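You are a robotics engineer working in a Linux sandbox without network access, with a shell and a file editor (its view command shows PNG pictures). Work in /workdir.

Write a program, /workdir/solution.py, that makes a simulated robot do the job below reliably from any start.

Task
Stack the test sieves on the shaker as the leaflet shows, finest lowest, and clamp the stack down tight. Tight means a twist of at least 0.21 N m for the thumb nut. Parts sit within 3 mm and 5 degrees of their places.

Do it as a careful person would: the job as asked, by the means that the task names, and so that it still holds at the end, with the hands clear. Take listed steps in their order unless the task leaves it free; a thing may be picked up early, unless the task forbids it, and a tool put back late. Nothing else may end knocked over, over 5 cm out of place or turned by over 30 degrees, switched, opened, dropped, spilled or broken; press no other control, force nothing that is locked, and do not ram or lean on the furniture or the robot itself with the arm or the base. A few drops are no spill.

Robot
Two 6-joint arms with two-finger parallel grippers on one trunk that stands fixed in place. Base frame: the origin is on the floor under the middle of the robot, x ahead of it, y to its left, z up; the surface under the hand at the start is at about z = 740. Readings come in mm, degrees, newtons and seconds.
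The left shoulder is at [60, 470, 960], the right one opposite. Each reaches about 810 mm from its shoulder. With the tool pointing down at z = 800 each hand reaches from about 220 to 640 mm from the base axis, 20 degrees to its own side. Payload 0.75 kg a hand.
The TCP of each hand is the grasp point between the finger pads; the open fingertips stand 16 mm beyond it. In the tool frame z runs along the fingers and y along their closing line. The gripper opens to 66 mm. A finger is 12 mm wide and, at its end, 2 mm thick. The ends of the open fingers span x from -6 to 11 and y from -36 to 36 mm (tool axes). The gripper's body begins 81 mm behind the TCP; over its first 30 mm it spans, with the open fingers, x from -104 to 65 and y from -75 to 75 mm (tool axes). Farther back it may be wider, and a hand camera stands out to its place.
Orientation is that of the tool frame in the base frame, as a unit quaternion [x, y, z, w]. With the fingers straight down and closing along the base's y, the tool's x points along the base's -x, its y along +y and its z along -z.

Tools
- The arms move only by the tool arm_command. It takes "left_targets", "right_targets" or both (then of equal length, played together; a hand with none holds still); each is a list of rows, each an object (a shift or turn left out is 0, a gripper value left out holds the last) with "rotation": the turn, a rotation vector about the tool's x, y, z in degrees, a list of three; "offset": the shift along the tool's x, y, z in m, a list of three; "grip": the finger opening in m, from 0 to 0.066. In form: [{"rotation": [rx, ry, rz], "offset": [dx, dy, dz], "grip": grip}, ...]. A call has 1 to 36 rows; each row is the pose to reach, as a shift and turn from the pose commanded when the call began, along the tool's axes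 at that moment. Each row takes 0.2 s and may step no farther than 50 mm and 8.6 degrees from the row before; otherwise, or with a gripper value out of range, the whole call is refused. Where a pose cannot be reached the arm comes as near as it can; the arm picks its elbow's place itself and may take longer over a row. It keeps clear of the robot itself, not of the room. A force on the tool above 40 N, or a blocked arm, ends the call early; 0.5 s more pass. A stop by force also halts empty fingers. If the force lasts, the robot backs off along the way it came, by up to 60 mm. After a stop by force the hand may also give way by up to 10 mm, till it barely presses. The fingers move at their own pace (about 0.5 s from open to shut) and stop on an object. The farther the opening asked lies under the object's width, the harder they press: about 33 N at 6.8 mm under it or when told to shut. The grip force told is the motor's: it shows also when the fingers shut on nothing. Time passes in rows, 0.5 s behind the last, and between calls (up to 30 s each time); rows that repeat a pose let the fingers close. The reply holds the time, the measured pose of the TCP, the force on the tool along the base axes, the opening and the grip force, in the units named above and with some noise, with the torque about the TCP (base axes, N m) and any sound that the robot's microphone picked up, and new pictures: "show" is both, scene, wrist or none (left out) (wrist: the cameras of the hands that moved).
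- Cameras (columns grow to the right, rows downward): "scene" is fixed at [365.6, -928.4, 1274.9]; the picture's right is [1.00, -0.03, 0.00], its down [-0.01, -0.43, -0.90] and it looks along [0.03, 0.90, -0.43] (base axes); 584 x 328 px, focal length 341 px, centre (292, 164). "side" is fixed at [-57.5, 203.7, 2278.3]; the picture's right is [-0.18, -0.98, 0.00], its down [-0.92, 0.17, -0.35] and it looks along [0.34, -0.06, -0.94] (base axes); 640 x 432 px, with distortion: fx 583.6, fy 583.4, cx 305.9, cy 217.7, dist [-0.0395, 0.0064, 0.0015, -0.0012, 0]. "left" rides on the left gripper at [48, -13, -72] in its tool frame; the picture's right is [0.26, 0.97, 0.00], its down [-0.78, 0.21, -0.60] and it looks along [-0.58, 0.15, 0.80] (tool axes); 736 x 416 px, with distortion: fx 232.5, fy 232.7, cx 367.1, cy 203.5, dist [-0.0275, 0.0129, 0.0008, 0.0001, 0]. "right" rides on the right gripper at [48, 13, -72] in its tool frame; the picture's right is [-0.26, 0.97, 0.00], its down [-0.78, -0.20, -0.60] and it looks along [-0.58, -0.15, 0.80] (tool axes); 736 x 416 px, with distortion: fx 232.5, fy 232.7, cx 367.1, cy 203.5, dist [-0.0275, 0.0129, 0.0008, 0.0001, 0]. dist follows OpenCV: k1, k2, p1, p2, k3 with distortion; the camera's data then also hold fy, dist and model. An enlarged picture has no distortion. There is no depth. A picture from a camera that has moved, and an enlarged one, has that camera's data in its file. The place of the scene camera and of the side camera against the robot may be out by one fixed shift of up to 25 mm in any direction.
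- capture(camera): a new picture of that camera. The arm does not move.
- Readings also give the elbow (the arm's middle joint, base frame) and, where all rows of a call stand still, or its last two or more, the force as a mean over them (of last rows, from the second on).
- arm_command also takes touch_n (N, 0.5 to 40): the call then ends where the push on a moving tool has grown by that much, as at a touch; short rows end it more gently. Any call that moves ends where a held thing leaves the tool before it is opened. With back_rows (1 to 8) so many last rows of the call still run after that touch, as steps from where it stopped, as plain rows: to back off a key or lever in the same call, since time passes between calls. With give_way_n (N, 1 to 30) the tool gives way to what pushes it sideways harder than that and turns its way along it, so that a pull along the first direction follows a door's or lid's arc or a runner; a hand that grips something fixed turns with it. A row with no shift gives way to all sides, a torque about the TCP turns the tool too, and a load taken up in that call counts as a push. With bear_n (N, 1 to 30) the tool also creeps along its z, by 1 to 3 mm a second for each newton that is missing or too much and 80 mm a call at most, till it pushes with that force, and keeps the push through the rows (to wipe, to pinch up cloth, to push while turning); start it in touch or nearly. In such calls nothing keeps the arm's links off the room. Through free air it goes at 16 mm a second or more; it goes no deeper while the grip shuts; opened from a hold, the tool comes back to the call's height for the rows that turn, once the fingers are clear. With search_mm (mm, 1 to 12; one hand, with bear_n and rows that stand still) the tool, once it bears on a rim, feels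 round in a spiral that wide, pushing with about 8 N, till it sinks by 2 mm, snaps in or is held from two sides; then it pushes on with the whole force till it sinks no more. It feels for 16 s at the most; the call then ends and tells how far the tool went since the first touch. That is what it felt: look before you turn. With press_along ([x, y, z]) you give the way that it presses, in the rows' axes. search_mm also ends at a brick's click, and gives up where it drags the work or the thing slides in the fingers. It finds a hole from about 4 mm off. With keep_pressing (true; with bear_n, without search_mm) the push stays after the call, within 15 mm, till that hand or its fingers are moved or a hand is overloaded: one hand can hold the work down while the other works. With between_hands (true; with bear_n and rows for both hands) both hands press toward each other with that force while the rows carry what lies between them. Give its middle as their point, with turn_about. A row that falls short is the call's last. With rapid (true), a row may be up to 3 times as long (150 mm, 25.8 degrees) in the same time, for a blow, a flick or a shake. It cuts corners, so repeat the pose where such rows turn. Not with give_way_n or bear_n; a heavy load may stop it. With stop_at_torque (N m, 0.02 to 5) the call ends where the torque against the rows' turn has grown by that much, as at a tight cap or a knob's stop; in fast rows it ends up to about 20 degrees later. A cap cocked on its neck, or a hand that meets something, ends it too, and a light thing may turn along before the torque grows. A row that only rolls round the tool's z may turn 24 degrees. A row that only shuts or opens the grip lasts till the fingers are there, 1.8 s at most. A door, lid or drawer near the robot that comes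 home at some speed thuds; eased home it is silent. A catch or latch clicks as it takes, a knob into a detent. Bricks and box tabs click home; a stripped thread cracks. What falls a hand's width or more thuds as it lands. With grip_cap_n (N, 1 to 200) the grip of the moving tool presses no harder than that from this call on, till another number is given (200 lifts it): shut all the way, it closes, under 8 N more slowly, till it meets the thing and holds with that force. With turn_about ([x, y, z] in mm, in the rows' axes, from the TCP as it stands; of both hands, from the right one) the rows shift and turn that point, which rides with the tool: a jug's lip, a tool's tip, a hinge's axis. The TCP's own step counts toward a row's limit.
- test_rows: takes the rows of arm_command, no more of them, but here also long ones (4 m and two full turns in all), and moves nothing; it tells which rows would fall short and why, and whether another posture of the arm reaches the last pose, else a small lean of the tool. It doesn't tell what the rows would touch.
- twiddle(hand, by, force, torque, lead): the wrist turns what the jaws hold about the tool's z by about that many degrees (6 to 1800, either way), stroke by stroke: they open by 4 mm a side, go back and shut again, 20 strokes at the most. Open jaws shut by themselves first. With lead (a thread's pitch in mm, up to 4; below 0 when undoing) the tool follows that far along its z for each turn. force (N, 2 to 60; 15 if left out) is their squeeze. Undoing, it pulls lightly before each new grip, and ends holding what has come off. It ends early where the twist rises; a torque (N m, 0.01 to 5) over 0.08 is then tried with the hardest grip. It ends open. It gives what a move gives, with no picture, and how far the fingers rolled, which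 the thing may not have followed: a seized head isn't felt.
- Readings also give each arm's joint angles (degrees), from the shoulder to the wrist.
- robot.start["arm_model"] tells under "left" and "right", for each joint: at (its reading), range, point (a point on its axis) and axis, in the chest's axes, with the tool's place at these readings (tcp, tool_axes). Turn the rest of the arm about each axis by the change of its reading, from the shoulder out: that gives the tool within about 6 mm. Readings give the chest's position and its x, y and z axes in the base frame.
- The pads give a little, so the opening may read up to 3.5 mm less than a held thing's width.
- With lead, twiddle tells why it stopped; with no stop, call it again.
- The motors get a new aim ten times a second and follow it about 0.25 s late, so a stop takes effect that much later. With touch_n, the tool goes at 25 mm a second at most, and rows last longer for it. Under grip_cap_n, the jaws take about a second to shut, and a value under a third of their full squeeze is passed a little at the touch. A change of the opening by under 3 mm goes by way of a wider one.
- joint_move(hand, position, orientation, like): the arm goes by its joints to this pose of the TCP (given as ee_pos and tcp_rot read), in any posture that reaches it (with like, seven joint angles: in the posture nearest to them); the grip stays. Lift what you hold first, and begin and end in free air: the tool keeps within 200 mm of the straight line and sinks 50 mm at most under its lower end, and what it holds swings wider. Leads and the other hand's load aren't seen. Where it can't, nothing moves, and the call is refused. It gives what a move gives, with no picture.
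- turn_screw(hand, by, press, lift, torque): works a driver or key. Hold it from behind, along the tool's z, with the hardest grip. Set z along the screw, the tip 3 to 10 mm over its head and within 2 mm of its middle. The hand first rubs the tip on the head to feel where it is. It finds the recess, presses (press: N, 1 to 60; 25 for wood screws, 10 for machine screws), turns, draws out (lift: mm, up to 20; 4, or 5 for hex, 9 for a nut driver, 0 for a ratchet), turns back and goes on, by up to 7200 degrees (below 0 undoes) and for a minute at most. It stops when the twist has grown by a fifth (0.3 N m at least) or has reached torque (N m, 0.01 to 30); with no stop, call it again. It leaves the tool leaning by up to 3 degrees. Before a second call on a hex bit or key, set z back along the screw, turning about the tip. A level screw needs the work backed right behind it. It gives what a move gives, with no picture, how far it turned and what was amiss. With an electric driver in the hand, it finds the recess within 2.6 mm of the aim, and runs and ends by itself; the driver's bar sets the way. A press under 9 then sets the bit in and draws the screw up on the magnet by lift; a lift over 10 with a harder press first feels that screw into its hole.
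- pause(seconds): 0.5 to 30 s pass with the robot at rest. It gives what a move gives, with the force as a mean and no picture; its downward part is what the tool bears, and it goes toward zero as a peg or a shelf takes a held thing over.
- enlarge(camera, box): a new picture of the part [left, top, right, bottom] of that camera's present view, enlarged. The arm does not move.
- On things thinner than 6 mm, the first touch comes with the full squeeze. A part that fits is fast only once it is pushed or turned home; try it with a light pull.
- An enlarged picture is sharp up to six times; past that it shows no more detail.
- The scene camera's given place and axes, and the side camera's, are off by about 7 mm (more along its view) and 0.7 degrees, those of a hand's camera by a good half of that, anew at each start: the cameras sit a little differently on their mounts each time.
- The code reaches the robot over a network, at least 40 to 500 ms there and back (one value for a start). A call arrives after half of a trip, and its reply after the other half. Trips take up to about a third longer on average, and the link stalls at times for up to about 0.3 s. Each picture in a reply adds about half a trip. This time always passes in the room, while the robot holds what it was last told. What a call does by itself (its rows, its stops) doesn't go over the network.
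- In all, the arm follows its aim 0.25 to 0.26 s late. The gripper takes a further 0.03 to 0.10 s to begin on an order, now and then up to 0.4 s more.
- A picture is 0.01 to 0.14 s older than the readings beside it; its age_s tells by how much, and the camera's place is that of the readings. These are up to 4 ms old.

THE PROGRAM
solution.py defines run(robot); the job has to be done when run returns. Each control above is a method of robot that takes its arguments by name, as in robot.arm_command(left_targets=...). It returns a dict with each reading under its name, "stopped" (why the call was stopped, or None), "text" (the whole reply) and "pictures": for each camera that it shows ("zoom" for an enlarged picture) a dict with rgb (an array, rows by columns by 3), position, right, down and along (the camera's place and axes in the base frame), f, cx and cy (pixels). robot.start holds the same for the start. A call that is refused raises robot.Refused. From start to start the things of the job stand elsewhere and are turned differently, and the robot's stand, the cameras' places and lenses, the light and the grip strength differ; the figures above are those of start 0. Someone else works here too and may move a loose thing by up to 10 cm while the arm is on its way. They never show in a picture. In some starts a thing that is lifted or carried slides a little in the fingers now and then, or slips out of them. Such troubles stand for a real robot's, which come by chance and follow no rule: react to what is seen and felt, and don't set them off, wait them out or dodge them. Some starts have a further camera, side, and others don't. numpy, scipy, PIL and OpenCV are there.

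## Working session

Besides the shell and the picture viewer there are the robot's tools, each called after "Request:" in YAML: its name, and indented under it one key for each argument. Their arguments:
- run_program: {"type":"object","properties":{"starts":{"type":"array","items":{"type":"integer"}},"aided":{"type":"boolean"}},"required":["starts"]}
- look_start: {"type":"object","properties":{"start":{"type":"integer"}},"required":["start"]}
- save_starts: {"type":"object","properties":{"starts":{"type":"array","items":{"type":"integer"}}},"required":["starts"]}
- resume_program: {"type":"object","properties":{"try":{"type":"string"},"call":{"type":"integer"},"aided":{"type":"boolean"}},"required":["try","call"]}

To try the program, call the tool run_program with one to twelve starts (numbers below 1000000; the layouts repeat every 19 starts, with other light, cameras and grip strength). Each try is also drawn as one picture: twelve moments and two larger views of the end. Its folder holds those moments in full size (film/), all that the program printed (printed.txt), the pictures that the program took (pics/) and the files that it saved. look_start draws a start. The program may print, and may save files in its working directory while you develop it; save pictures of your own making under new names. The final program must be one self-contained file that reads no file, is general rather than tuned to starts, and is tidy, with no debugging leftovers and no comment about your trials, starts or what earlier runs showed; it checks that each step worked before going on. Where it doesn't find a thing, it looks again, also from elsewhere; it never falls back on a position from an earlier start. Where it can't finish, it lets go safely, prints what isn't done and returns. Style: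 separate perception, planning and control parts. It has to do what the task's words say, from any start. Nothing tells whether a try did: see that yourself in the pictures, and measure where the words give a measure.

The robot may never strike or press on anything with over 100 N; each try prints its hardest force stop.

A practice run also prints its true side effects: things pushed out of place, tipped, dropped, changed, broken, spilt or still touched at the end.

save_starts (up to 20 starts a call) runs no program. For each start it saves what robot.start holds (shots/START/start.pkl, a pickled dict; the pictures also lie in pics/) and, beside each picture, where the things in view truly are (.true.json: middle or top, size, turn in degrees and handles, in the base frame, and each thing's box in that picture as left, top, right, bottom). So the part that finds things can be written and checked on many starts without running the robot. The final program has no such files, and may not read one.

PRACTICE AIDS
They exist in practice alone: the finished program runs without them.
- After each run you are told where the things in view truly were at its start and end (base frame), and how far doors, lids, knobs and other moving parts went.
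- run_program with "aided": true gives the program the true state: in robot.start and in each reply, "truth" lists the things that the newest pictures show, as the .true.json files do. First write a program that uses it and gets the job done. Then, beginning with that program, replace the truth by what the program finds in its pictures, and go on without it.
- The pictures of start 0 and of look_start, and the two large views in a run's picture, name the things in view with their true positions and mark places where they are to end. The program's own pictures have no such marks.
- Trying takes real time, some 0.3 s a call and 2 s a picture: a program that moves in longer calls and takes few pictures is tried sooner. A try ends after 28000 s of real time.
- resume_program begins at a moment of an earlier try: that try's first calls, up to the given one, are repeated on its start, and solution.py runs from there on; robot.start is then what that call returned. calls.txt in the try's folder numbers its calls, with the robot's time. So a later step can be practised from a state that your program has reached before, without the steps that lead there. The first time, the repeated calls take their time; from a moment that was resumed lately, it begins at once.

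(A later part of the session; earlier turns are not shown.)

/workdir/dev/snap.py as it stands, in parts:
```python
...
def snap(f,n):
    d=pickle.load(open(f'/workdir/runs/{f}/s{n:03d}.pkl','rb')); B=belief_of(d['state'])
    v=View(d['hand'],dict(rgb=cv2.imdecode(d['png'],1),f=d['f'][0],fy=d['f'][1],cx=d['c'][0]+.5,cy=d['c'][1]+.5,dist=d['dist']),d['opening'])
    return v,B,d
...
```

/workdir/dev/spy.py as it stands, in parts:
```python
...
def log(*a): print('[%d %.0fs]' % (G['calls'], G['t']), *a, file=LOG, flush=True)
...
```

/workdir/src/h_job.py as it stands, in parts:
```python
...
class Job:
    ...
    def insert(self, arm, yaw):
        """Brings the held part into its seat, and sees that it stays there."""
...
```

```bash
cd /workdir && cat src/h_job.py; cat dev/spy.py dev/build.py
```

```text
# --------------------------------------------------------------------- job

class Job:
    STATIONS = [("left", 440, 110, 10), ("left", 335, 110, 0), ("left", 335, 480, 0), ("left", 440, 480, 10),
                ("right", 335, -290, 0), ("right", 440, -290, 10), ("right", 335, -110, 0), ("right", 410, -110, 10),
                ("left", 440, 300, 10), ("left", 335, 300, 0), ("right", 440, -470, 10), ("right", 335, -470, 0)]
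    SIDE = {"left": 1, "right": -1}
    ASIDE = [(0, 0), (0, 0), (0, 0), (-1, 0.6), (1, 0.6), (0, -1.2)]
    TIGHT = 0.21

    def __init__(self, robot):
        start = robot.start
        self.robot = robot
        self.belief = Belief({hand: Chain(start["arm_model"][hand], start["chest position"]) for hand in HANDS},
                             {hand: inv(read_tool(start, hand)) @ read_camera(start["pictures"][hand]) for hand in HANDS}, SHAPES)
        self.bodies, self.scene, self.planner = self.belief.bodies, Scene(self.belief), Planner(self.belief)
        self.shaker = self.bodies["shaker"]
        self.arms = {hand: Arm(robot, hand, self.belief) for hand in HANDS}
        self.eyes = Eyes(robot, self.arms)
        self.parked, self.studs = set(), {}

    # Moving

    def go(self, hand, goal, opening=None):
        """Takes one hand to a pose by a free way, after getting the other out of the way."""
        for other in set(HANDS) - {hand} - self.parked:
            self.park(other)
        self.parked.discard(hand)
        self.travel(self.arms[hand], goal, opening)

    def travel(self, arm, goal, opening=None):
        if not arm.aim_known:
            arm.reset_aim()
        with self.planner.minding(OTHER[arm.hand]):
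            path = self.planner.route(arm.hand, goal, max(opening or 0, arm.opening), arm.load)
        arm.follow(path, grip=opening)

    def park(self, hand):
        self.travel(self.arms[hand], shift(320, 430 * self.SIDE[hand], 1080) @ tool_down(0))
        self.parked.add(hand)

    # Looking

    def survey(self, wanted):
        """Looks over the table, from one station after another, until these things are found."""
        for attempt, (hand, x, y, lean) in itertools.product(range(2), self.STATIONS):
            if all(body.pose is not None for body in wanted):
                break
            self.go(hand, shift(x + 30 * attempt, y, 1060 - lean) @ tool_down(-self.SIDE[hand] * (15 - 30 * attempt) * DEG, lean * DEG), 4)
            view = self.eyes.picture(hand, Eyes.AHEAD)
            self.scene.sweep(view)
            self.read_labels(view)
            if self.shaker.pose is not None:
                self.planner.fence()

    def read_labels(self, view):
        for name in RINGS[1:]:
            body = self.bodies[name]
            if body.pose is not None and not (body.label_known or body.placed or body.holder) and self.scene.shown(view, body) > 0.8:
                self.scene.read_label(view, body)

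    def inspect(self, body):
        """Looks at a sieve from the side, to find its labels."""
        eyes = []
        while body.name in RINGS[1:] and not body.label_known and len(eyes) < 2:
            options = {hand: self.planner.viewpoint(hand, body.pose[:3, 3], 4, 18 * DEG, (160, 220, 300),
                                                    lambda eye: sum(9 for other in eyes if norm(eye - other) < 60))
                       for hand in HANDS}
            hand = min(HANDS, key=lambda hand: options[hand][0])
            if options[hand][1] is None:
                return
            self.go(hand, options[hand][1], 4)
            eyes.append(self.belief.camera(hand)[:3, 3])
            view = self.eyes.on(hand, body)
            self.find_again(view, body)
            self.scene.read_label(view, body)

    def watcher(self, arm, angle):
        """Brings the other hand to where it sees this one's load from the side, and returns it.

        It looks at about this angle to the holder's own view.
        """
        other, target = self.arms[OTHER[arm.hand]], self.belief.place(arm.load)[:3, 3]
        across = (turn_z(heading(arm.tool()) + angle))[:3, 1]
        with self.planner.minding(arm.hand):
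            _, tool = self.planner.viewpoint(other.hand, target, 66, 55 * DEG, (260, 330, 400),
                                             lambda eye: 4 * abs((eye - target) @ across / norm(eye - target)))
        if tool is None:
            raise Trouble(f"no view of the {arm.load.name} from the side")
        self.parked.discard(other.hand)
        self.travel(other, tool, 66)
        return other

    def find_again(self, view, body):
        """Tracks a part that should stand on the table, or gives it up for lost."""
        if not self.scene.track(view, body, 0.65):
            body.pose = None
            self.scene.sweep(self.eyes.picture(view.hand))
            raise Trouble(f"the {body.name} is not where it was")

    def check_load(self, arm, view):
        if arm.opening < arm.load.shape.width - 5 or not self.scene.track_load(view, arm.load):
            raise Trouble(f"the {arm.load.name} is not in the hand")

    def track_stack(self, view):
        placed = sorted((body for body in self.belief.known() if body.placed), key=lambda body: body.pose[2, 3])
        for body in [self.shaker] + placed[-3 if self.bodies["yoke"].placed else -2:]:
            self.scene.track(view, body, 0.7, 0.04 if body is self.shaker else 0.12)
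        for y in (-Shaker.span, Shaker.span) if self.bodies["cover"].placed else ():
            self.scene.track(view, self.shaker, 0.7, 0.15, Stud(y))

    # Picking and placing

    def pick(self, body, grip):
        arm, spot = self.arms[grip.hand], Fingers.pinch[:3, 3]
        spin = grip.spin - heading(body.pose)

        def goal(rise):
            return shift(z=rise) @ grip.spun(heading(body.pose) + spin).tool(body.pose)

        self.go(grip.hand, goal(45), body.shape.opening)
        self.find_again(self.eyes.on(arm.hand, body), body)
        arm.dock(goal(17), spot, 0)
        self.find_again(self.eyes.on(arm.hand, body), body)
        arm.settle(goal(17), spot, 1.5, 3, 1.5 * DEG, 3)
        arm.sink(-arm.miss(goal(0), spot)[2])
        arm.grip(0)
        arm.load, body.placed = body, False
        self.belief.assume(body, inv(arm.tool()) @ body.pose, (1.2, 1.2, 0.8, 1.5, 1.5, 0.7), arm.hand)
        arm.lift(22)
        self.check_load(arm, self.eyes.on(arm.hand, body))

    def release(self, arm, rest, spread):
        """Opens the fingers and lifts them off the part, which should stay at rest."""
        body = arm.load
        arm.grip(body.shape.opening)
        arm.load = None
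        self.belief.assume(body, rest, spread)
        arm.lift(30)
        return self.scene.track(self.eyes.on(arm.hand, body), body, 0.65)

    def set_down(self, arm, spot):
        body = arm.load
        self.go(arm.hand, shift(z=25) @ spot @ inv(body.pose))
        self.check_load(arm, self.eyes.on(arm.hand, body))
        arm.dock(shift(z=8) @ spot @ inv(body.pose), body.pose[:3, 3], 0)
        arm.sink(self.belief.place(body)[2, 3] - spot[2, 3] + 2.5)
        now = self.belief.place(body)
        if not self.release(arm, upright(*now[:2, 3], spot[2, 3], heading(now)), (2, 2, 0.1, 0.1, 0.1, 1)):
            body.pose = None

    def recover(self):
        """Gets both hands empty and clear of the work."""
        for arm in self.arms.values():
            body = arm.load
            if not arm.aim_known:
                arm.reset_aim()
            if body:
                try:
                    self.check_load(arm, self.eyes.on(arm.hand, body))
                except Trouble:
                    arm.load = body.pose = body.holder = None
                    continue
                arm.lift(body.shape.entry + 10)
                self.set_down(arm, self.planner.resting_place(arm.hand, body))

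    def seat(self, body, yaw=0.0):
        """Where a part belongs, a nut before it is turned down; yaw counts from the shaker's x."""
        if body.name in NUTS:
            return self.shaker.pose @ upright(0, self.studs[body.name], Shaker.tip + Nut.height - Nut.entry, yaw)
        order = STACK + ("yoke",)
        below = [self.bodies[name] for name in order[:order.index(body.name)]]
        height = Shaker.ring + sum(part.shape.pitch for part in below + [body])
        off = np.zeros(2)
        if below and body.name in STACK:
            off = (inv(self.shaker.pose) @ below[-1].pose)[:2, 3]
            off *= max(0, 1 - 0.8 / (norm(off) + 1e-9))
        return self.shaker.pose @ upright(*off, height, yaw)

    def look_at_load(self, arm, watcher):
        view = self.eyes.on(arm.hand, arm.load)
        self.check_load(arm, view)
        self.track_stack(view)
        if watcher:
            view = self.eyes.on(watcher.hand, arm.load)
            self.track_stack(view)
            self.scene.track(view, arm.load, 0.7)

    def line_up(self, arm, watcher, goal):
        """Brings the held part to goal(), looking and correcting until it is there."""
        body = arm.load
        for _ in range(5):
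            self.look_at_load(arm, watcher)
            tool, spot = goal() @ inv(body.pose), carry(body.pose, np.array([0, 0, -body.shape.height]))
            close = arm.near(tool, spot, 2.5, 4, 2 * DEG)
            if not arm.near(tool, spot, 5, 8, 4 * DEG):
                arm.dock(shift(z=2) @ tool, spot, 0)
            elif arm.settle(tool, spot, 0.65, 1.8, 1.0 * DEG) and close:
                return

    def lower(self, arm, goal):
        """Lowers the held part, first only a little way in, and tells whether it got down into its seat."""
        body = arm.load

        def height():
            return self.belief.place(body)[2, 3] - goal[2, 3]

        arm.sink(height() - body.shape.entry + 3.5)
        if height() > body.shape.entry - 1.7 and body.name not in STACK:
            arm.feel_down()
        for push in (2, 1):
            if height() > body.shape.entry - 1.2:
                break
            arm.sink(height() + push)
            if height() < 1.6:
                return True
        arm.lift(goal[2, 3] + body.shape.entry + 9 - (self.belief.tool(arm.hand, arm.plan) @ body.pose)[2, 3])
        return False

    def insert(self, arm, yaw):
        """Brings the held part into its seat, and sees that it stays there."""
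        body, watcher = arm.load, None
        entry = body.shape.entry

        def goal(rise):
            return shift(z=rise) @ self.seat(body, yaw)

        self.go(arm.hand, goal(entry + 20) @ inv(body.pose))
        if body.name not in STACK:
            self.look_at_load(arm, self.watcher(arm, 0))
        for attempt, aside in enumerate(self.ASIDE):
            if body.name not in STACK or attempt > 1:
                watcher = self.watcher(arm, (attempt + 1) * 90 * DEG)
            self.line_up(arm, watcher, lambda: shift(*aside) @ goal(entry + 2.5))
            if self.lower(arm, goal(0)):
                break
        else:
            raise Trouble(f"the {body.name} does not go in")
        seen = self.release(arm, goal(0), body.shape.settling)
        off = inv(goal(0)) @ body.pose
        if not seen or abs(off[2, 3]) > 1.5 or tilt(off) > body.shape.askew:
            raise Trouble(f"the {body.name} does not sit in its place")
        self.belief.assume(body, goal(0) @ upright(*off[:2, 3], 0, heading(off)), (0.25, 0.25, 0.1, 0.1, 0.1, 0.3))
        body.placed = True

    def stack(self, body):
        """Takes a part to its seat, by way of a place on the table where one move does not do."""
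        seat = self.seat(body, 90 * DEG if body.name == "yoke" else 0)
        grips = self.planner.grips(body.shape, self.planner.spins_on(body, seat))
        endings = self.planner.ranked(body, grips, seat, (0, body.shape.entry + 16))
        for _ in range(4):
            self.survey([body])
            self.inspect(body)
            move = self.planner.move(body, seat, endings)
            arm, yaw = self.arms[move.grip.hand], heading(body.pose) + move.turn
            self.pick(body, move.grip)
            if move.spot is None:
                return self.insert(arm, yaw - heading(self.shaker.pose))
            self.set_down(arm, move.spot @ turn_z(yaw))
        raise Trouble(f"the {body.name} does not get to its place")

    # Screwing

    def gap_under(self, arm, nut):
        """Looks how far a nut on its stud still is above the yoke."""
        self.belief.loosen(nut, (0, 0, 1.2, 0, 0, 0))
        view = self.eyes.on(arm.hand, nut)
        self.track_stack(view)
        return (inv(self.shaker.pose) @ nut.pose)[2, 3] - Nut.height - Shaker.shoulder - Yoke.height

    def swing(self, arm, nut, grips, press=0.0, **options):
        """Takes the hand round a nut's axis through these grips."""
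        arm.follow([self.belief.posture_for(arm.hand, shift(z=-press) @ grip.tool(nut.pose)) for grip in grips],
                   swing=8 * DEG, **options)

    def stroke(self, arm, nut, sweep, press):
        """Grips the nut, turns it on and goes back; tells whether it turned freely all the way."""
        arm.settle(sweep[0].tool(nut.pose), Fingers.pinch[:3, 3], 2.5, 2.5, 2 * DEG, 2)
        arm.grip(0)
        try:
            self.swing(arm, nut, sweep[1:], press, stop_at_torque=0.3)
        except Stopped:
            arm.grip(Nut.opening)
            arm.reset_aim()
            spin = heading(arm.tool() @ turn_y(math.pi))
            self.swing(arm, nut, [grip for grip in sweep[::-1] if grip.spin > spin] or sweep[:1])
            return False
        arm.grip(Nut.opening)
        nut.pose = shift(z=-Nut.lead * (sweep[0].spin - sweep[-1].spin) / (2 * math.pi)) @ nut.pose
        self.swing(arm, nut, sweep[-2::-1])
        return True

    def tighten(self, arm, nut, sweep):
        """Turns the nut on in small steps, and tells what twist it bore beyond the joints' friction."""
        start = max(1, len(sweep) // 2 - 3)
        self.swing(arm, nut, sweep[1:start + 1])
        friction, twists = arm.wrench[5], [0.0]
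        arm.grip(0)
        for spin in np.arange(sweep[start].spin, max(sweep[-1].spin, sweep[start].spin - 55 * DEG), -3 * DEG)[1:]:
            self.swing(arm, nut, [sweep[0].spun(spin)])
            twists.append(arm.wrench[5] - friction)
            if min(twists[-2:]) > 2 * self.TIGHT:
                break
        arm.grip(Nut.opening)
        self.swing(arm, nut, [grip for grip in sweep[::-1] if grip.spin > spin])
        return sorted(twists)[-2]

    def screw(self, nut):
        """Runs a nut down its stud, stroke by stroke, and tightens it."""
        sweep = self.planner.sweep(nut)
        arm = self.arms[sweep[0].hand]
        self.go(arm.hand, shift(z=25) @ sweep[0].tool(nut.pose), Nut.opening)
        gap = self.gap_under(arm, nut)
        arm.dock(sweep[0].tool(nut.pose), Fingers.pinch[:3, 3], 0)
        for _ in range(24):
            strokes = math.ceil(min(1.2, max(gap, 0.1) / Nut.lead) * 2 * math.pi / (sweep[0].spin - sweep[-1].spin))
            free = all(self.stroke(arm, nut, sweep, 2.0 if gap > 5 else 0.0) for _ in range(strokes))
            before, gap = gap, self.gap_under(arm, nut)
            stuck = not free or gap > before - 0.15
            if stuck and gap < 1.5 and self.tighten(arm, nut, sweep) > 1.45 * self.TIGHT:
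                return arm.lift(35)
        raise Trouble(f"the {nut.name} does not get tight")

    # The whole job

    def persist(self, step, *arguments):
        """Does a step, and after trouble clears up and does it again."""
        for tries_left in range(7, -1, -1):
            try:
                return step(*arguments)
            except Trouble:
                self.recover()
                if not tries_left:
                    raise

    def begin(self):
        for hand in HANDS:
            self.scene.track_fingers(self.eyes.lenses[hand])
        self.survey(self.bodies.values())

    def run(self):
        self.begin()
        for name in STACK + ("yoke",):
            self.persist(self.stack, self.bodies[name])
        self.clamp()

    def clamp(self):
        nuts = sorted((self.bodies[name] for name in NUTS), key=lambda nut: 0 if nut.pose is None else nut.pose[1, 3])
        self.studs = {nuts[0].name: -Shaker.span, nuts[1].name: Shaker.span}
        for nut in nuts:
            self.persist(self.stack, nut)
            self.persist(self.screw, nut)
        for hand in HANDS:
            self.park(hand)


def run(robot):
    Job(robot).run()
# ---- development harness
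import pickle, time, traceback, os, sys
np.set_printoptions(precision=2, suppress=True, linewidth=200)
LOG = open('log.txt', 'w'); G = dict(calls=0, view=None, n=0, job=None, t=0.0, truth=None, moves=[])
def log(*a): print('[%d %.0fs]' % (G['calls'], G['t']), *a, file=LOG, flush=True)
def sixs(T): s = to_step(T); return np.r_[s[:3], s[3:] / DEG]
class Spy:
    def __init__(self, robot): self.r = robot; self.start = robot.start; self.Refused = robot.Refused
    def __getattr__(self, name):
        f = getattr(self.r, name)
        def call(**k):
            try: r = f(**k)
            except self.Refused as e: log('REFUSED', name, e); raise
            G['calls'] += 1; G['t'] = r.get('time', G['t']); G['last'] = r
            if r.get('truth'): G['truth'] = r['truth']
            if name not in ('capture', 'enlarge'):
                G['moves'].append((G['calls'], name, k, {a: b for a, b in r.items() if a not in ('pictures', 'truth')}))
                extra = [l for l in r['text'].splitlines() if not l.startswith(('time', 'left_', 'right_', 'chest', 'left joints allow', 'right joints allow'))]
                if r.get('stopped') or extra: log('   REPLY', name, r.get('stopped'), extra)
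            return r
        return call
def state(job):
    B = job.belief
    return dict(errors={h: B.errors[h].copy() for h in HANDS}, postures=dict(B.postures), openings=dict(B.openings), cov=B.cov.copy(), mounts=B.mounts,
                chains={h: dict(B.chains[h].__dict__) for h in HANDS},
                bodies={n: {k: v for k, v in b.__dict__.items() if k != 'shape'} for n, b in B.bodies.items()},
                arms={h: {k: (v.name if k == 'load' and v else v) for k, v in a.__dict__.items() if k not in ('robot', 'belief', 'chain')} for h, a in job.arms.items()},
                job={k: v for k, v in job.__dict__.items() if isinstance(v, (set, dict, list, int, float)) and k not in ('bodies', 'arms')}, calls=G['calls'])
def flush_view():
    v = G['view']
    if v is None: return
    im = np.ascontiguousarray(((v.rgb[:, :, ::-1] / 255.) ** .7 * 255).astype(np.uint8))
    for P, col in v.marks:
        for u in v.project(P):
            if abs(u).max() < 1e4: x, y = int(round(u[0])), int(round(u[1])); cv2.rectangle(im, (x, y), (x + 1, y), col, -1)
    cv2.putText(im, str(v.n), (4, 16), 0, .6, (0, 255, 255), 2)
    cv2.imwrite('o%03d.jpg' % v.n, im); G['view'] = None
def hook(cls, name):
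    def deco(f):
        old = getattr(cls, name); setattr(cls, name, lambda self, *a, **k: f(old, self, *a, **k))
    return deco
@hook(Eyes, 'picture')
def _(old, self, hand, box=None):
    flush_view(); v = old(self, hand, box); G['n'] += 1; v.n = G['n']; v.marks = []; G['view'] = v
    pickle.dump(dict(hand=hand, png=cv2.imencode('.png', v.rgb)[1], f=v.focal, c=v.centre, dist=v.dist, opening=v.opening, state=state(G['job']), truth=G['truth']), open('s%03d.pkl' % v.n, 'wb'))
    log('  look', v.n, hand, None if box is None else np.round(box)); return v
@hook(Scene, 'match')
def _(old, self, view, body, *a, **k):
    m = old(self, view, body, *a, **k); G['m'] = m; return m
@hook(Scene, 'track')
def _(old, self, view, body, *a, **k):
    ok = old(self, view, body, *a, **k); m = G['m']; sh = m.share
    log('    track', body.name if m.shape is body.shape else 'stud', 'OK' if ok else 'FAIL', 'sup %.2f sh %.2f sc %.2f' % (m.support, sh, m.score), sixs(inv(m.expected) @ m.pose))
    if hasattr(view, 'marks') and np.isfinite(m.score): view.marks.append((carry(m.pose, m._visible(m.pose)[:, :3]), (0, 255, 0) if ok else (0, 0, 255)))
    return ok
@hook(Scene, 'adopt')
def _(old, self, view, name, pose, m):
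    old(self, view, name, pose, m); log('    adopt', name, self.bodies[name].pose[:3, 3], 'sc %.2f' % m.score)
    if hasattr(view, 'marks'): view.marks.append((carry(m.pose, m._visible(m.pose)[:, :3]), (255, 255, 0)))
D6 = np.array([1, 1, 1, DEG, DEG, DEG])
@hook(Arm, 'dock')
def _(old, self, goal, spot, angle):
    m0 = self.miss(goal, spot); old(self, goal, spot, angle); log('  dock', m0 / D6, '->', self.miss(goal, spot) / D6)
@hook(Planner, 'move')
def _(old, self, body, *a):
    t = time.process_time(); m = old(self, body, *a); g = m.grip
    log('MOVE', body.name, 'label' if body.label_known else '', g.hand, 'twist %.0f lean %.0f spin %.0f turn %.0f cost %.1f' % (g.twist / DEG, g.lean / DEG, g.spin / DEG, wrap(m.turn) / DEG, m.cost), None if m.spot is None else m.spot[:2, 3], '%.1fs' % (time.process_time() - t)); return m
@hook(Arm, 'sink')
def _(old, self, depth, *a, **k):
    spot = np.array([3, 0, 9.]) if self.load is None else carry(self.load.pose, np.array([0, 0, -self.load.shape.height])); goal = shift(z=-depth) @ self.tool()
    old(self, depth, *a, **k); log('  sink %.1f' % depth, self.miss(goal, spot) / D6, 'F', self.wrench, 'w', self.opening)
@hook(Arm, 'feel_down')
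def _(old, self):
    a = self.tool(); old(self); log('  FEEL', (self.tool() - a)[:3, 3])
@hook(Job, 'lower')
def _(old, self, arm, goal):
    ok = old(self, arm, goal); log(' LOWER', arm.load.name, ok); return ok
@hook(Job, 'release')
def _(old, self, arm, rest, spread):
    body = arm.load; log(' release', body.name, sixs(inv(rest) @ self.belief.place(body))); ok = old(self, arm, rest, spread); log(' rests', ok, sixs(inv(rest) @ body.pose)); return ok
for _n in ('pick', 'insert', 'set_down', 'inspect', 'survey', 'park', 'stack', 'screw', 'tighten', 'watcher'):
    def _h(old, self, *a, _n=_n, **k):
        if _n in ('stack', 'screw'): pickle.dump(state(self), open('mark_%s%d.pkl' % (_n, G['calls']), 'wb'))
        if _n not in ('survey', 'inspect'): log(' ' + _n, *[getattr(x, 'name', getattr(x, 'hand', x if isinstance(x, str) else '')) for x in a])
        r = old(self, *a, **k)
        if _n == 'tighten': log(' TWIST', r)
        return r
    hook(Job, _n)(_h)
@hook(Job, 'recover')
def _(old, self):
    log('TROUBLE', repr(sys.exc_info()[1])); old(self)
@hook(Job, 'gap_under')
def _(old, self, arm, nut):
    g = old(self, arm, nut); log(' GAP %.2f' % g, sixs(inv(self.seat(nut)) @ nut.pose)); return g
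@hook(Job, 'swing')
def _(old, self, arm, nut, grips, *a, **k):
    old(self, arm, nut, grips, *a, **k); log('  swing %.0f lean %.0f' % (grips[-1].spin / DEG, grips[-1].lean / DEG), arm.miss(grips[-1].tool(nut.pose), Fingers.pinch[:3, 3]) / D6, arm.wrench, arm.opening)
@hook(Job, '__init__')
def _(old, self, robot):
    G['job'] = self; old(self, robot)
def restore(job, S):
    B = job.belief; B.errors = S['errors']; B.postures = S['postures']; B.openings = S.get('openings', B.openings); B.cov = S['cov']; B.mounts = S['mounts']
    for n, d in S['bodies'].items(): B.bodies[n].__dict__.update(d)
    for h, d in S['arms'].items():
        job.arms[h].__dict__.update(d); job.arms[h].load = B.bodies[d['load']] if d['load'] else None
    job.__dict__.update(S['job']); G['calls'] = S['calls']
    if job.shaker.pose is not None: job.planner.fence()
def resumed(robot, folder, mark):
    robot.start = pickle.load(open(folder + '/start.pkl', 'rb')); job = Job(robot); restore(job, pickle.load(open('%s/mark_%s.pkl' % (folder, mark), 'rb'))); return job
_run = run; main = _run
def run(robot):
    spy = Spy(robot); t = time.process_time()
    try: main(spy)
    except Exception: log(traceback.format_exc()); print(traceback.format_exc()[-600:])
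    finally:
        flush_view(); pickle.dump(G['moves'], open('moves.pkl', 'wb')); pickle.dump(spy.start, open('start.pkl', 'wb')); log('END cpu %.0f' % (time.process_time() - t))
        if G['job']: pickle.dump(state(G['job']), open('mark_end.pkl', 'wb'))
"""build.py [extra.py]: joins the modules, and a development tail, into solution.py"""
import sys,glob
s=''.join(open(f).read() for f in sorted(glob.glob('/workdir/src/*.py'))).rstrip()+'\n'
for f in sys.argv[1:]: s+='\n\n'+open('/workdir/dev/'+f).read()
open('/workdir/solution.py','w').write(s); compile(s,'s','exec'); print(len(s.splitlines()),'lines')
```

```bash
cd /workdir && grep -nE "MOVE|TROUBLE|LOWER|rests|release|sink" runs/033_start18/log.txt | head -40; cat dev/ov.py; cat dev/snap.py; cat tmp/p3.py tmp/p4.py
```

```text
47:[20 42s] MOVE pan  left twist -90 lean -35 spin 135 turn 105 cost 2.8 None 0.6s
56:[29 56s]   sink 16.8 [ 3.54 -0.18  0.92  0.16 -0.75  0.25] F [-6.2   0.5   3.2   0.1   0.13 -0.01] w 19.6
75:[45 80s]   sink 5.7 [ 0.83  0.58 -0.04 -0.07 -0.11  0.11] F [ 0.8  -0.5   2.7   0.08  0.09 -0.02] w 2.8
76:[46 81s]   sink 4.5 [-1.12  0.52 -3.94  0.04  0.25  0.13] F [-4.2   6.    6.2   0.15  0.05 -0.06] w 2.8
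77:[47 82s]   sink 2.9 [-0.01  0.1  -2.69  0.1  -0.05 -0.35] F [-5.1   5.3   8.8   0.16  0.06  0.07] w 2.8
78:[48 83s]  LOWER pan False
87:[55 89s]   sink 5.4 [ 0.52  0.12  0.12 -0.21 -0.13 -0.08] F [0.   1.2  3.2  0.05 0.13 0.  ] w 2.8
88:[56 90s]   sink 4.4 [-1.15  0.45 -3.88  0.18  0.2   0.06] F [-1.7   1.8   6.3   0.14  0.1   0.08] w 2.8
89:[57 91s]   sink 2.9 [-0.1   0.15 -2.7   0.21  0.06 -0.18] F [-3.4   2.9   9.    0.16  0.14  0.11] w 2.8
90:[58 92s]  LOWER pan False
108:[72 106s]   sink 6.5 [ 0.74  0.8   0.68 -0.05 -0.11  0.15] F [ 1.1  -1.5   2.8   0.03  0.12 -0.02] w 2.5
109:[73 107s]   sink 3.8 [-0.33  0.26 -2.41  0.17  0.17  0.04] F [ 0.7  -0.6   4.7   0.15  0.16 -0.04] w 2.5
110:[73 107s]  LOWER pan True
111:[73 107s]  release pan [-0.69  0.86  0.41 -0.65  0.04 -0.51]
114:[76 110s]  rests True [-0.07 -0.2   0.27  2.5  -1.7   0.  ]
115:[76 110s] TROUBLE Trouble('the pan does not sit in its place')
117:[76 110s] MOVE pan  left twist -90 lean -35 spin 240 turn -0 cost 3.4 None 0.3s
126:[85 122s]   sink 17.9 [ 1.56  1.57  0.43 -0.32 -0.15  0.37] F [ 1.2  -0.6   4.    0.1   0.09 -0.03] w 19.7
138:[96 132s]   sink 6.7 [ 0.92  1.02 -0.67 -0.01  0.11  0.26] F [ 0.8  -0.2   4.    0.06  0.1  -0.01] w 2.3
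139:[97 133s]   sink 5.2 [-0.48  0.57 -3.74  0.12  0.1   0.18] F [ 1.2  -0.4   4.9   0.14  0.09  0.  ] w 2.3
140:[98 134s]   sink 2.7 [-0.33  0.19 -2.61  0.24  0.16 -0.18] F [-1.3   2.8   8.4   0.21  0.22  0.08] w 2.3
141:[99 135s]  LOWER pan False
152:[110 145s]   sink 7.0 [ 0.97  0.39  0.5  -0.19 -0.21  0.09] F [-0.8   1.1   2.4   0.11  0.12 -0.04] w 2.3
153:[111 146s]   sink 4.0 [-0.58  0.31 -3.69  0.08  0.24  0.03] F [0.1  1.2  5.4  0.14 0.07 0.  ] w 2.3
154:[112 147s]   sink 2.7 [-0.3   0.15 -2.41  0.2   0.06 -0.18] F [-2.9   2.8   8.3   0.16  0.03  0.1 ] w 2.3
155:[112 147s]  LOWER pan True
156:[112 147s]  release pan [-1.14 -0.04  1.41  0.08  0.03  0.3 ]
159:[115 150s]  rests True [ 0.2  -0.31  0.26  0.34  1.54 -0.  ]
161:[115 150s] MOVE purple label right twist -90 lean 35 spin 180 turn -46 cost 5.3 None 0.0s
169:[123 167s]   sink 17.0 [ 0.7  -0.42  0.27 -0.24 -0.3  -0.07] F [-0.9   0.1   3.2   0.    0.11  0.05] w 20.6
184:[136 182s]   sink 5.6 [ 0.54  0.33  0.52  0.01 -0.39  0.07] F [ 0.3  -0.7   2.8  -0.12  0.03 -0.05] w 2.1
185:[137 183s]   sink 4.0 [-0.71 -0.49 -1.86 -0.18  0.16  0.  ] F [ 0.9   1.4   3.7  -0.17  0.06 -0.04] w 2.1
186:[137 183s]  LOWER purple True
187:[137 183s]  release purple [-0.07  0.52 -0.14  0.46  0.1  -0.17]
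190:[140 185s]  rests True [-0.32  0.5   0.03 -0.01 -0.2   0.01]
192:[140 185s] MOVE blue label left twist 90 lean 28 spin 305 turn -66 cost 2.6 None 0.1s
202:[151 203s]   sink 17.5 [ 1.42 -1.3   2.15 -0.38 -0.35  0.23] F [-0.5   1.9   4.5   0.04  0.12 -0.03] w 20.2
219:[164 218s]   sink 5.9 [ 0.68  0.03  0.25 -0.02 -0.    0.16] F [ 1.1  -1.5   1.9   0.08  0.07 -0.05] w 1.9
220:[165 219s]   sink 4.3 [-0.07  0.73 -2.02  0.23  0.06  0.21] F [ 0.8  -1.7   3.5   0.1   0.04  0.  ] w 1.9
221:[165 219s]  LOWER blue True
"""ov.py folder n n n: sheet of overlays -> tmp/a.png"""
import sys,cv2,numpy as np
f=sys.argv[1]; L=[cv2.imread(f'/workdir/runs/{f}/o{int(n):03d}.jpg') for n in sys.argv[2:]]
L=[cv2.resize(i,(736,416)) for i in L]
if len(L)%2 and len(L)>1: L.append(L[0]*0)
cv2.imwrite('/workdir/tmp/a.png',np.vstack([np.hstack(L[i:i+2]) for i in range(0,len(L),2)]))
"""loads a saved look"""
from lib import *
class FakeChain(Chain):
    def __init__(s,d): s.__dict__.update(d)
def belief_of(S):
    B=Belief({h:FakeChain(S['chains'][h]) for h in HANDS},S['mounts'],SHAPES); B.errors=S['errors']; B.postures=S['postures']; B.cov=S['cov']; B.openings=S.get('openings',{h:S['arms'][h]['opening'] for h in HANDS})
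    for n,d in S['bodies'].items(): B.bodies[n].__dict__.update(d)
    return B
def snap(f,n):
    d=pickle.load(open(f'/workdir/runs/{f}/s{n:03d}.pkl','rb')); B=belief_of(d['state'])
    v=View(d['hand'],dict(rgb=cv2.imdecode(d['png'],1),f=d['f'][0],fy=d['f'][1],cx=d['c'][0]+.5,cy=d['c'][1]+.5,dist=d['dist']),d['opening'])
    return v,B,d
def sixs(T): s=to_step(T); return np.r_[s[:3],s[3:]/DEG]
import sys,time; sys.path.insert(0,'/workdir/dev')
from snap import *
names=list(STACK)+['yoke']+list(NUTS)
def truth_belief(s):
    S=pickle.load(open('/workdir/runs/013_start1/mark_pan.pkl','rb')); B=belief_of(S)
    for h in HANDS: B.errors[h]*=0
    T=json.load(open(f'/workdir/tmp/truth{s}.json')); sh=pickle.load(open('/workdir/tmp/shakers.pkl','rb'))[s]
    B.bodies['shaker'].pose=upright(round((sh[0]-40)/50)*50+40,round((sh[1]-40)/50)*50+40,785.5)
    for n,t in zip(names,T):
        B.bodies[n].pose=upright(*t['centre'][:2],740+SHAPES[n].height,(t['yaw']+(90 if n in RINGS else 0))*DEG); B.bodies[n].label_known=n in RINGS[1:]
    return B
if __name__=='__main__':
  for s in range(19):
    B=truth_belief(s); P=Planner(B); P.fence()
    for n in names:
        b=B.bodies[n]; d=min(norm(b.pose[:2,3]-c.shoulder[:2]) for c in B.chains.values())
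        if d>640:
            R=P.ranked(b,P.grips(b.shape,P.spins_on(b,b.pose)),b.pose)
            print(s,n,b.pose[:2,3],round(d),len(R),[(round(c,1),g.hand,round(g.lean/DEG),round(g.spin/DEG)) for c,g in R[:2]])
        if n in RINGS: b.pose=b.pose@shift(z=-500)
import sys,time; sys.path.insert(0,'/workdir/tmp')
from p3 import *
from scipy.optimize import minimize
rng=np.random.default_rng(0)
def parts(opening):
    P={'rail':box_points((-30, -75, -105), (30, 75, -81), 9),'bracket':box_points((-104, -22, -150), (-30, 22, -108), 9),'cam':box_points((40, -25, -92), (66, 25, -68), 9),'body':box_points((-38, -45, -215), (38, 45, -105), 16)}
    F=[]
    for rise, side in itertools.product(np.arange(12, 95, 6.0), (-1, 1)):
        y = sorted(side * (opening / 2 + np.array([0, Fingers.thickness + 0.47 * rise])))
        F.append(box_points((max(-30, Fingers.far - 0.38 * rise), y[0], Fingers.tip - rise),(min(30, Fingers.near + 0.33 * rise), y[1], Fingers.tip - rise), 9))
    P['fing']=np.vstack(F); return P
def gaps(B,hand,T,P):
    ch=B.chains[hand]; q=ch.joints(T); fr=ch.frames(q); sh=B.bodies['shaker']
    d=norm(T[:3,3]-ch.hand*T[:3,2]-ch.shoulder)-ch.upper-ch.fore
    out={'limit':min((81-q[1]/DEG)*3,-d)}
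    fore=np.linspace(fr[2,:3,3],fr[3,:3,3],24); side=33*fr[2,:3,1]
    pts={k:carry(T,v) for k,v in P.items()}; pts['fore']=np.vstack([fore+k*side-(0,0,z) for k in (-1,-.5,0,.5,1) for z in (0,30)])
    for k,v in pts.items():
        L=carry(inv(sh.pose),v); out[k]=min(min(distance_to(s,L).min() for s in sh.shape.solids),v[:,2].min()-740)
    return out,q
if __name__=='__main__':
  for s,n in ((0,NUTS[0]),(6,NUTS[0]),(11,NUTS[0]),(12,NUTS[0]),(17,NUTS[1]),(14,'black'),(17,'black')):
    B=truth_belief(s); b=B.bodies[n]; nut=n in NUTS; P=parts(42 if nut else 4)
    for hand in HANDS:
      for maxside in (0,25,90):
        def T_of(x):
            side=np.clip(x[2],-maxside,maxside)*DEG
            R=turn_z(x[0]*DEG)@to_pose([0,0,0,side,0,0])@tool_down(0,x[1]*DEG)
            p=b.pose[:3,3]+(0,0,-5)
            if not nut:
                a=x[0]*DEG+np.pi/2*np.sign(x[3]) if maxside<90 else x[3]*DEG
                p=p+np.array([np.cos(a),np.sin(a),0])*(37 if maxside<90 else 31)
            return shift(*p)@R@shift(-Fingers.middle,0,5-Fingers.tip)
        f=lambda x:-min(gaps(B,hand,T_of(x),P)[0].values())
        if norm(b.pose[:2,3]-B.chains[hand].shoulder[:2])>790: continue
        X=np.c_[rng.uniform(-180,180,500),rng.uniform(-55,55,500),rng.uniform(-55,55,500),rng.uniform(-180,180,500)]
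        X=X[np.argsort([f(x) for x in X])[:6]]
        r=min((minimize(f,x,method='Nelder-Mead',options=dict(maxfev=200,initial_simplex=x+np.r_[np.zeros((1,4)),8*np.eye(4)])) for x in X),key=lambda r:r.fun)
        g,q=gaps(B,hand,T_of(r.x),P); r.x[2]=np.clip(r.x[2],-maxside,maxside)
        print(s,n[-5:],hand,maxside,'best %.1f'%-r.fun,r.x.round(),{k:round(v) for k,v in g.items() if v<-r.fun+3},(q/DEG).round())
```

```bash
cd /workdir && sed -n 47,118p runs/033_start18/log.txt
```

```text
[20 42s] MOVE pan  left twist -90 lean -35 spin 135 turn 105 cost 2.8 None 0.6s
[20 42s]  pick pan left
[20 42s]  park right
[23 51s]   look 9 left [ 98.  67. 469. 277.]
[23 51s]     track pan OK sup 0.67 sh 0.61 sc 0.57 [-1.23  0.87 -2.31  0.05  0.46 -0.08]
[25 53s]   dock [  0.22   1.28 -28.07  -0.26   0.46   0.42] -> [-2.79 -1.21 -1.55 -0.04  0.12 -0.55]
[26 53s]   look 10 left [ 56.  31. 498. 280.]
[26 53s]     track pan OK sup 0.68 sh 0.66 sc 0.55 [0.02 0.17 0.49 0.07 0.27 0.08]
[28 55s]   dock [-2.63 -1.24 -0.95  0.05  0.13 -0.47] -> [ 0.53 -0.37  0.2   0.07  0.33 -0.52]
[29 56s]   sink 16.8 [ 3.54 -0.18  0.92  0.16 -0.75  0.25] F [-6.2   0.5   3.2   0.1   0.13 -0.01] w 19.6
[32 58s]   look 11 left [  7.  26. 480. 293.]
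[32 58s]     track pan OK sup 0.92 sh 0.58 sc 0.59 [-2.41  1.82  0.64  1.86  0.04 -0.07]
[32 58s]  insert left 
[35 71s]   look 12 left [ 18.  28. 489. 295.]
[35 71s]     track pan OK sup 0.84 sh 0.57 sc 0.60 [ 0.17  0.4  -0.08 -1.03  0.72  0.08]
[35 71s]     track shaker OK sup 1.00 sh 0.17 sc 0.86 [-1.6   0.34 -0.63  0.02 -0.19 -0.27]
[37 74s]   dock [ -1.54  -2.15 -10.48   0.32   0.39  -0.36] -> [ 0.25  0.89 -2.82  0.09  0.06 -0.17]
[38 74s]   look 13 left [ 18.  28. 490. 295.]
[38 74s]     track pan OK sup 0.89 sh 0.58 sc 0.62 [-0.73 -0.54  0.24  1.   -0.79 -0.46]
[38 74s]     track shaker OK sup 0.98 sh 0.17 sc 0.84 [ 0.04  0.27  0.02 -0.1  -0.14 -0.06]
[40 76s]   dock [ 0.09  1.46 -4.19 -0.18 -0.69  0.34] -> [-0.41  0.07 -1.04 -0.26 -0.59  0.35]
[41 76s]   look 14 left [ 19.  27. 490. 293.]
[41 76s]     track pan OK sup 0.90 sh 0.57 sc 0.64 [ 1.17  1.49  0.23 -2.63  2.67  0.81]
[41 76s]     track shaker OK sup 0.98 sh 0.17 sc 0.85 [ 0.09  0.2   0.    0.03 -0.11  0.02]
[43 79s]   dock [-0.14  0.11 -0.95  1.62  2.54 -0.21] -> [ 0.14 -0.3  -0.42 -0.13 -0.29 -0.32]
[44 79s]   look 15 left [ 16.  27. 492. 297.]
[44 79s]     track pan OK sup 0.86 sh 0.57 sc 0.64 [-0.07 -0.04  0.03 -0.05  0.17 -0.06]
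[44 79s]     track shaker OK sup 0.98 sh 0.16 sc 0.85 [-0.12 -0.07  0.18 -0.08 -0.02 -0.04]
[45 80s]   sink 5.7 [ 0.83  0.58 -0.04 -0.07 -0.11  0.11] F [ 0.8  -0.5   2.7   0.08  0.09 -0.02] w 2.8
[46 81s]   sink 4.5 [-1.12  0.52 -3.94  0.04  0.25  0.13] F [-4.2   6.    6.2   0.15  0.05 -0.06] w 2.8
[47 82s]   sink 2.9 [-0.01  0.1  -2.69  0.1  -0.05 -0.35] F [-5.1   5.3   8.8   0.16  0.06  0.07] w 2.8
[48 83s]  LOWER pan False
[49 83s]   look 16 left [ 16.  27. 493. 296.]
[49 83s]     track pan OK sup 0.85 sh 0.57 sc 0.64 [-0.09 -0.14 -0.05 -0.05 -0.01 -0.13]
[49 83s]     track shaker OK sup 1.00 sh 0.17 sc 0.85 [ 0.09  0.02  0.28 -0.06 -0.05 -0.03]
[51 86s]   dock [-1.64  0.43 -4.13 -0.14 -0.04 -0.12] -> [ 1.58 -0.75  0.52 -0.23 -0.11 -0.37]
[53 87s]   dock [ 1.58 -0.75  0.52 -0.23 -0.11 -0.37] -> [-0.05  0.26 -0.24 -0.15  0.15  0.03]
[54 87s]   look 17 left [ 16.  26. 493. 296.]
[54 87s]     track pan OK sup 0.91 sh 0.57 sc 0.65 [-0.02 -0.03 -0.02 -0.05  0.09 -0.04]
[54 87s]     track shaker OK sup 0.98 sh 0.16 sc 0.84 [-0.25  0.11  0.   -0.04 -0.    0.02]
[55 89s]   sink 5.4 [ 0.52  0.12  0.12 -0.21 -0.13 -0.08] F [0.   1.2  3.2  0.05 0.13 0.  ] w 2.8
[56 90s]   sink 4.4 [-1.15  0.45 -3.88  0.18  0.2   0.06] F [-1.7   1.8   6.3   0.14  0.1   0.08] w 2.8
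[57 91s]   sink 2.9 [-0.1   0.15 -2.7   0.21  0.06 -0.18] F [-3.4   2.9   9.    0.16  0.14  0.11] w 2.8
[58 92s]  LOWER pan False
[58 92s]  watcher left 
[60 96s]   look 18 left [ 16.  26. 493. 296.]
[60 96s]     track pan OK sup 0.89 sh 0.57 sc 0.65 [-0.05 -0.08 -0.01 -0.13  0.1  -0.08]
[60 96s]     track shaker OK sup 0.96 sh 0.18 sc 0.83 [ 0.26  0.19  0.14 -0.04 -0.03 -0.03]
[61 96s]   look 19 right [340. 221. 494. 308.]
[61 96s]     track shaker OK sup 0.91 sh 0.45 sc 0.67 [-2.52 -1.38  1.58  0.1  -0.15  0.1 ]
[61 96s]     track pan OK sup 0.91 sh 0.59 sc 0.70 [-1.24  0.47 -0.37 -0.36 -1.55 -0.22]
[63 99s]   dock [-0.9   0.39 -7.26 -0.89  0.18  0.19] -> [ 0.13  0.66  3.92 -0.48 -0.25 -0.09]
[65 100s]   dock [ 0.13  0.66  3.92 -0.48 -0.25 -0.09] -> [-0.55  0.06 -0.28 -0.27 -0.16  0.09]
[66 100s]   look 20 left [ 17.  26. 492. 294.]
[66 100s]     track pan OK sup 0.85 sh 0.58 sc 0.63 [ 0.02 -0.2  -0.02 -0.63  1.1  -0.2 ]
[66 100s]     track shaker OK sup 0.98 sh 0.16 sc 0.86 [-0.1  -0.12 -0.02 -0.03 -0.03 -0.05]
[67 100s]   look 21 right [339. 218. 493. 305.]
[67 100s]     track shaker OK sup 0.96 sh 0.40 sc 0.70 [-0.08 -0.15  0.24 -0.08 -0.08  0.02]
[67 100s]     track pan OK sup 0.90 sh 0.60 sc 0.70 [-0.23  0.21 -0.26 -0.06 -0.42 -0.05]
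[69 103s]   dock [-1.31  0.21  0.44 -0.01  0.6   0.47] -> [ 0.53 -0.48  0.38 -0.17  0.66  0.11]
[71 105s]   dock [ 0.53 -0.48  0.38 -0.17  0.66  0.11] -> [-0.04 -0.23 -0.53 -0.27  0.57  0.32]
[72 106s]   sink 6.5 [ 0.74  0.8   0.68 -0.05 -0.11  0.15] F [ 1.1  -1.5   2.8   0.03  0.12 -0.02] w 2.5
[73 107s]   sink 3.8 [-0.33  0.26 -2.41  0.17  0.17  0.04] F [ 0.7  -0.6   4.7   0.15  0.16 -0.04] w 2.5
[73 107s]  LOWER pan True
[73 107s]  release pan [-0.69  0.86  0.41 -0.65  0.04 -0.51]
[76 110s]   look 22 left [ 70.  52. 488. 288.]
[76 110s]     track pan OK sup 0.82 sh 0.62 sc 0.60 [-0.22 -0.52  0.33  3.02 -2.01 -0.01]
[76 110s]  rests True [-0.07 -0.2   0.27  2.5  -1.7   0.  ]
[76 110s] TROUBLE Trouble('the pan does not sit in its place')
[76 110s]  stack pan
[76 110s] MOVE pan  left twist -90 lean -35 spin 240 turn -0 cost 3.4 None 0.3s
[76 110s]  pick pan left
```

```bash
cd /workdir && cat > tmp/r1.py <<'E'
import sys; sys.path.insert(0,'/workdir/dev')
from snap import *
f=sys.argv[1]; ims=[]
for n in map(int,sys.argv[2:]):
    v,B,d=snap(f,n); a=((v.rgb[:,:,::-1]/255.)**.7*255).astype(np.uint8); b=cv2.imread(f'/workdir/runs/{f}/o{n:03d}.jpg')
    ims.append(np.hstack([a,b]))
cv2.imwrite('/workdir/tmp/a.png',np.vstack(ims))
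E
python tmp/r1.py 033_start18 10 15 22
```

```text
(no output)
```

View /workdir/tmp/a.png

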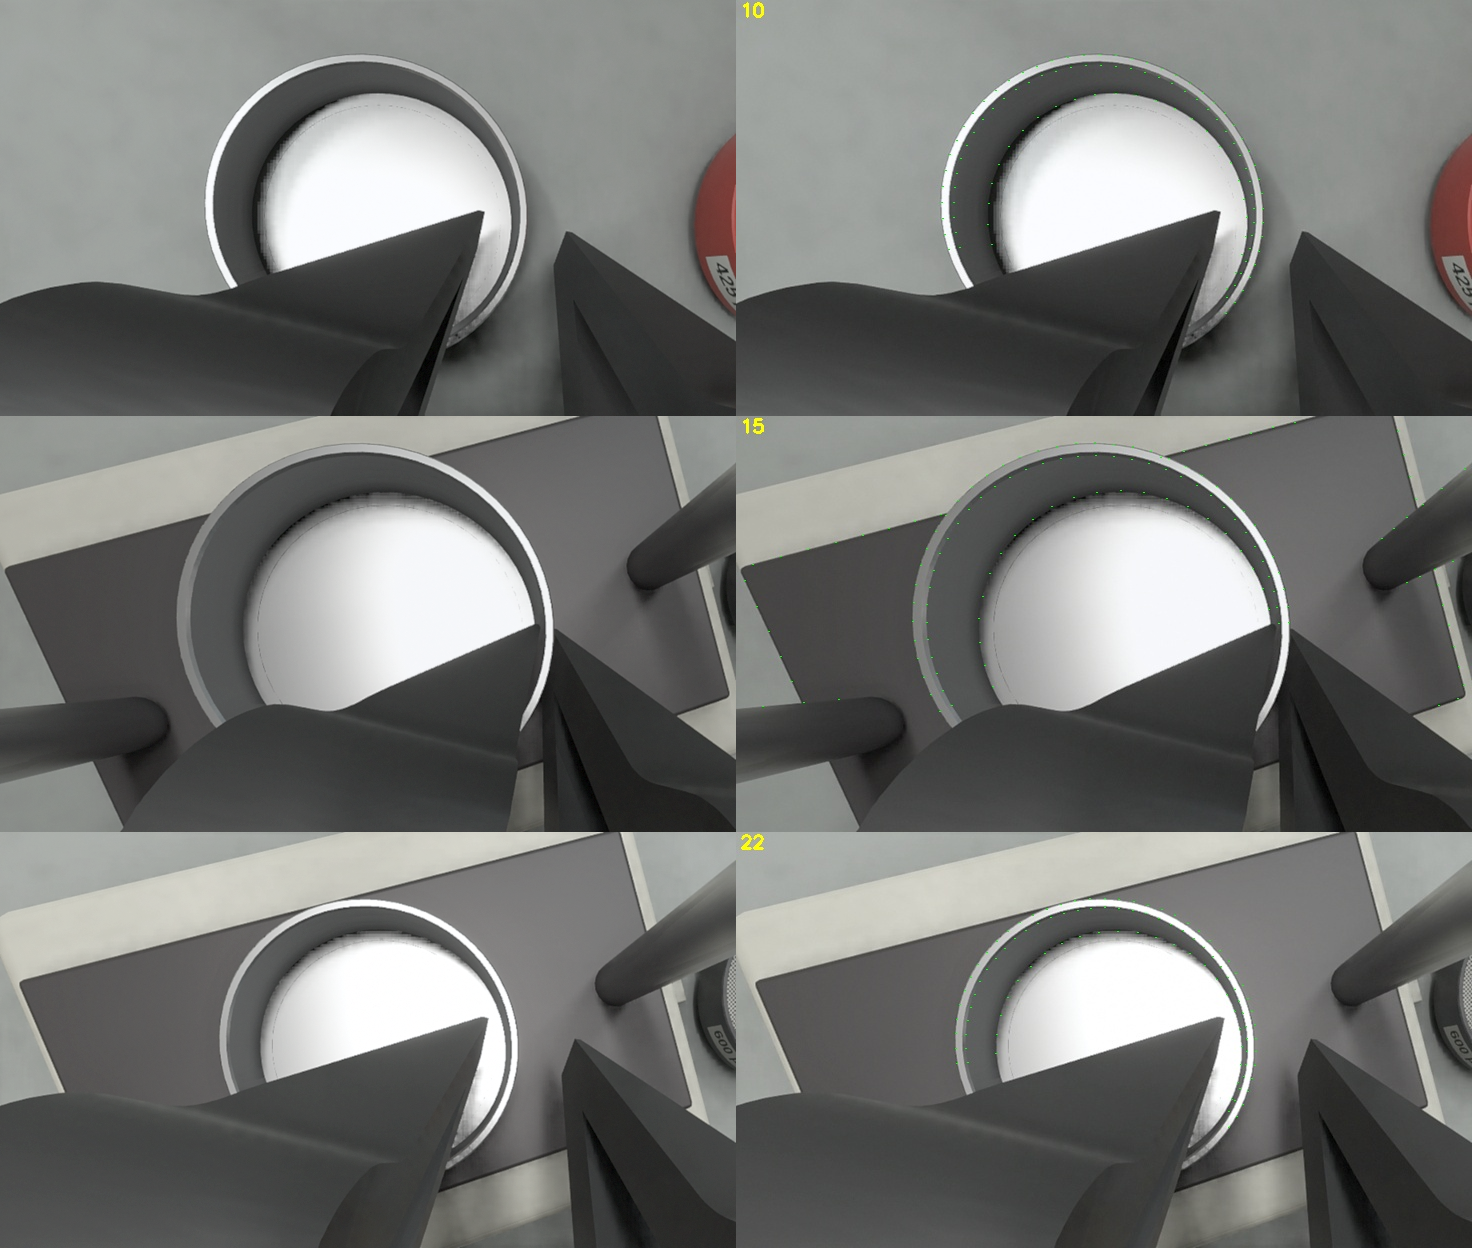

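```bash
cd /workdir && cat dev/lib.py | head -20; ls runs | tail -30; cat > tmp/r2.py <<'E'
import sys,re,glob; sys.path.insert(0,'/workdir/dev')
from snap import *
# looks with the pan at rest (placed, or on table), use next snapshot's belief as reference
items=[]
for f in sorted(glob.glob('/workdir/runs/033_*')+glob.glob('/workdir/runs/028_*')):
    n=None
    for l in open(f+'/log.txt'):
        m=re.search(r'look (\d+)',l)
        if m: n=int(m.group(1))
        if 'track pan OK' in l and float(re.search(r'sh ([\d.]+)',l).group(1))>0.45: items.append((f.split('/')[-1],n))
print(len(items))
data=[]
for f,n in items:
    try: v,B,d=snap(f,n); _,B2,_=snap(f,n+1)
    except Exception as e: continue
    b=B.bodies['pan']
    if b.holder or B2.bodies['pan'].holder or B2.bodies['pan'].pose is None or b.pose is None: continue
    B2.postures=B.postures; B2.openings=B.openings
    data.append((f,n))
pickle.dump(data,open('/workdir/tmp/panlooks.pkl','wb')); print(len(data))
E
python tmp/r2.py
```

```text
"""loads the source modules into one namespace for offline work"""
import glob,pickle,json,sys
def source(upto='z'):
    return ''.join(open(f).read() for f in sorted(glob.glob('/workdir/src/*.py')) if f.split('/')[-1][0]<=upto)
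exec(compile(source(),'src','exec'),globals())
np.set_printoptions(precision=2,suppress=True,linewidth=200)
def campose(p):
    T=np.eye(4); T[:3,:3]=Rotation.from_matrix(np.c_[p['right'],p['down'],p['along']]).as_matrix(); T[:3,3]=p['position']; return T
def readpose(r,h):
    T=np.eye(4); T[:3,:3]=Rotation.from_quat(r[h+'_tcp_rot']).as_matrix(); T[:3,3]=r[h+'_ee_pos']; return T
def truth(s):
    T={}
    for f in glob.glob(f'/workdir/shots/{s%19}/pics/*.true.json'):
        for t in json.load(open(f))['things']: T[(t['name'],tuple(t['centre']))]=t
    return list(T.values())
def overlay(view,items,sc=1,gamma=.7):
    im=cv2.resize(((view.rgb[:,:,::-1]/255.)**gamma*255).astype(np.uint8),None,fx=sc,fy=sc,interpolation=cv2.INTER_CUBIC)
    for P,col in items:
        for u in (view.project(P)+.5)*sc-.5:
            if abs(u).max()<1e4:
022_start8
023_start2
024_start2
025_start2
026_start2
027_start2
028_start1
028_start10
028_start13
028_start15
028_start16
028_start18
028_start3
028_start4
028_start5
028_start7
028_start8
028_start9
029_start15
030_start3
031_start3
032_start1
033_start1
033_start15
033_start16
033_start18
033_start3
033_start5
033_start7
033_start9
217
99
```

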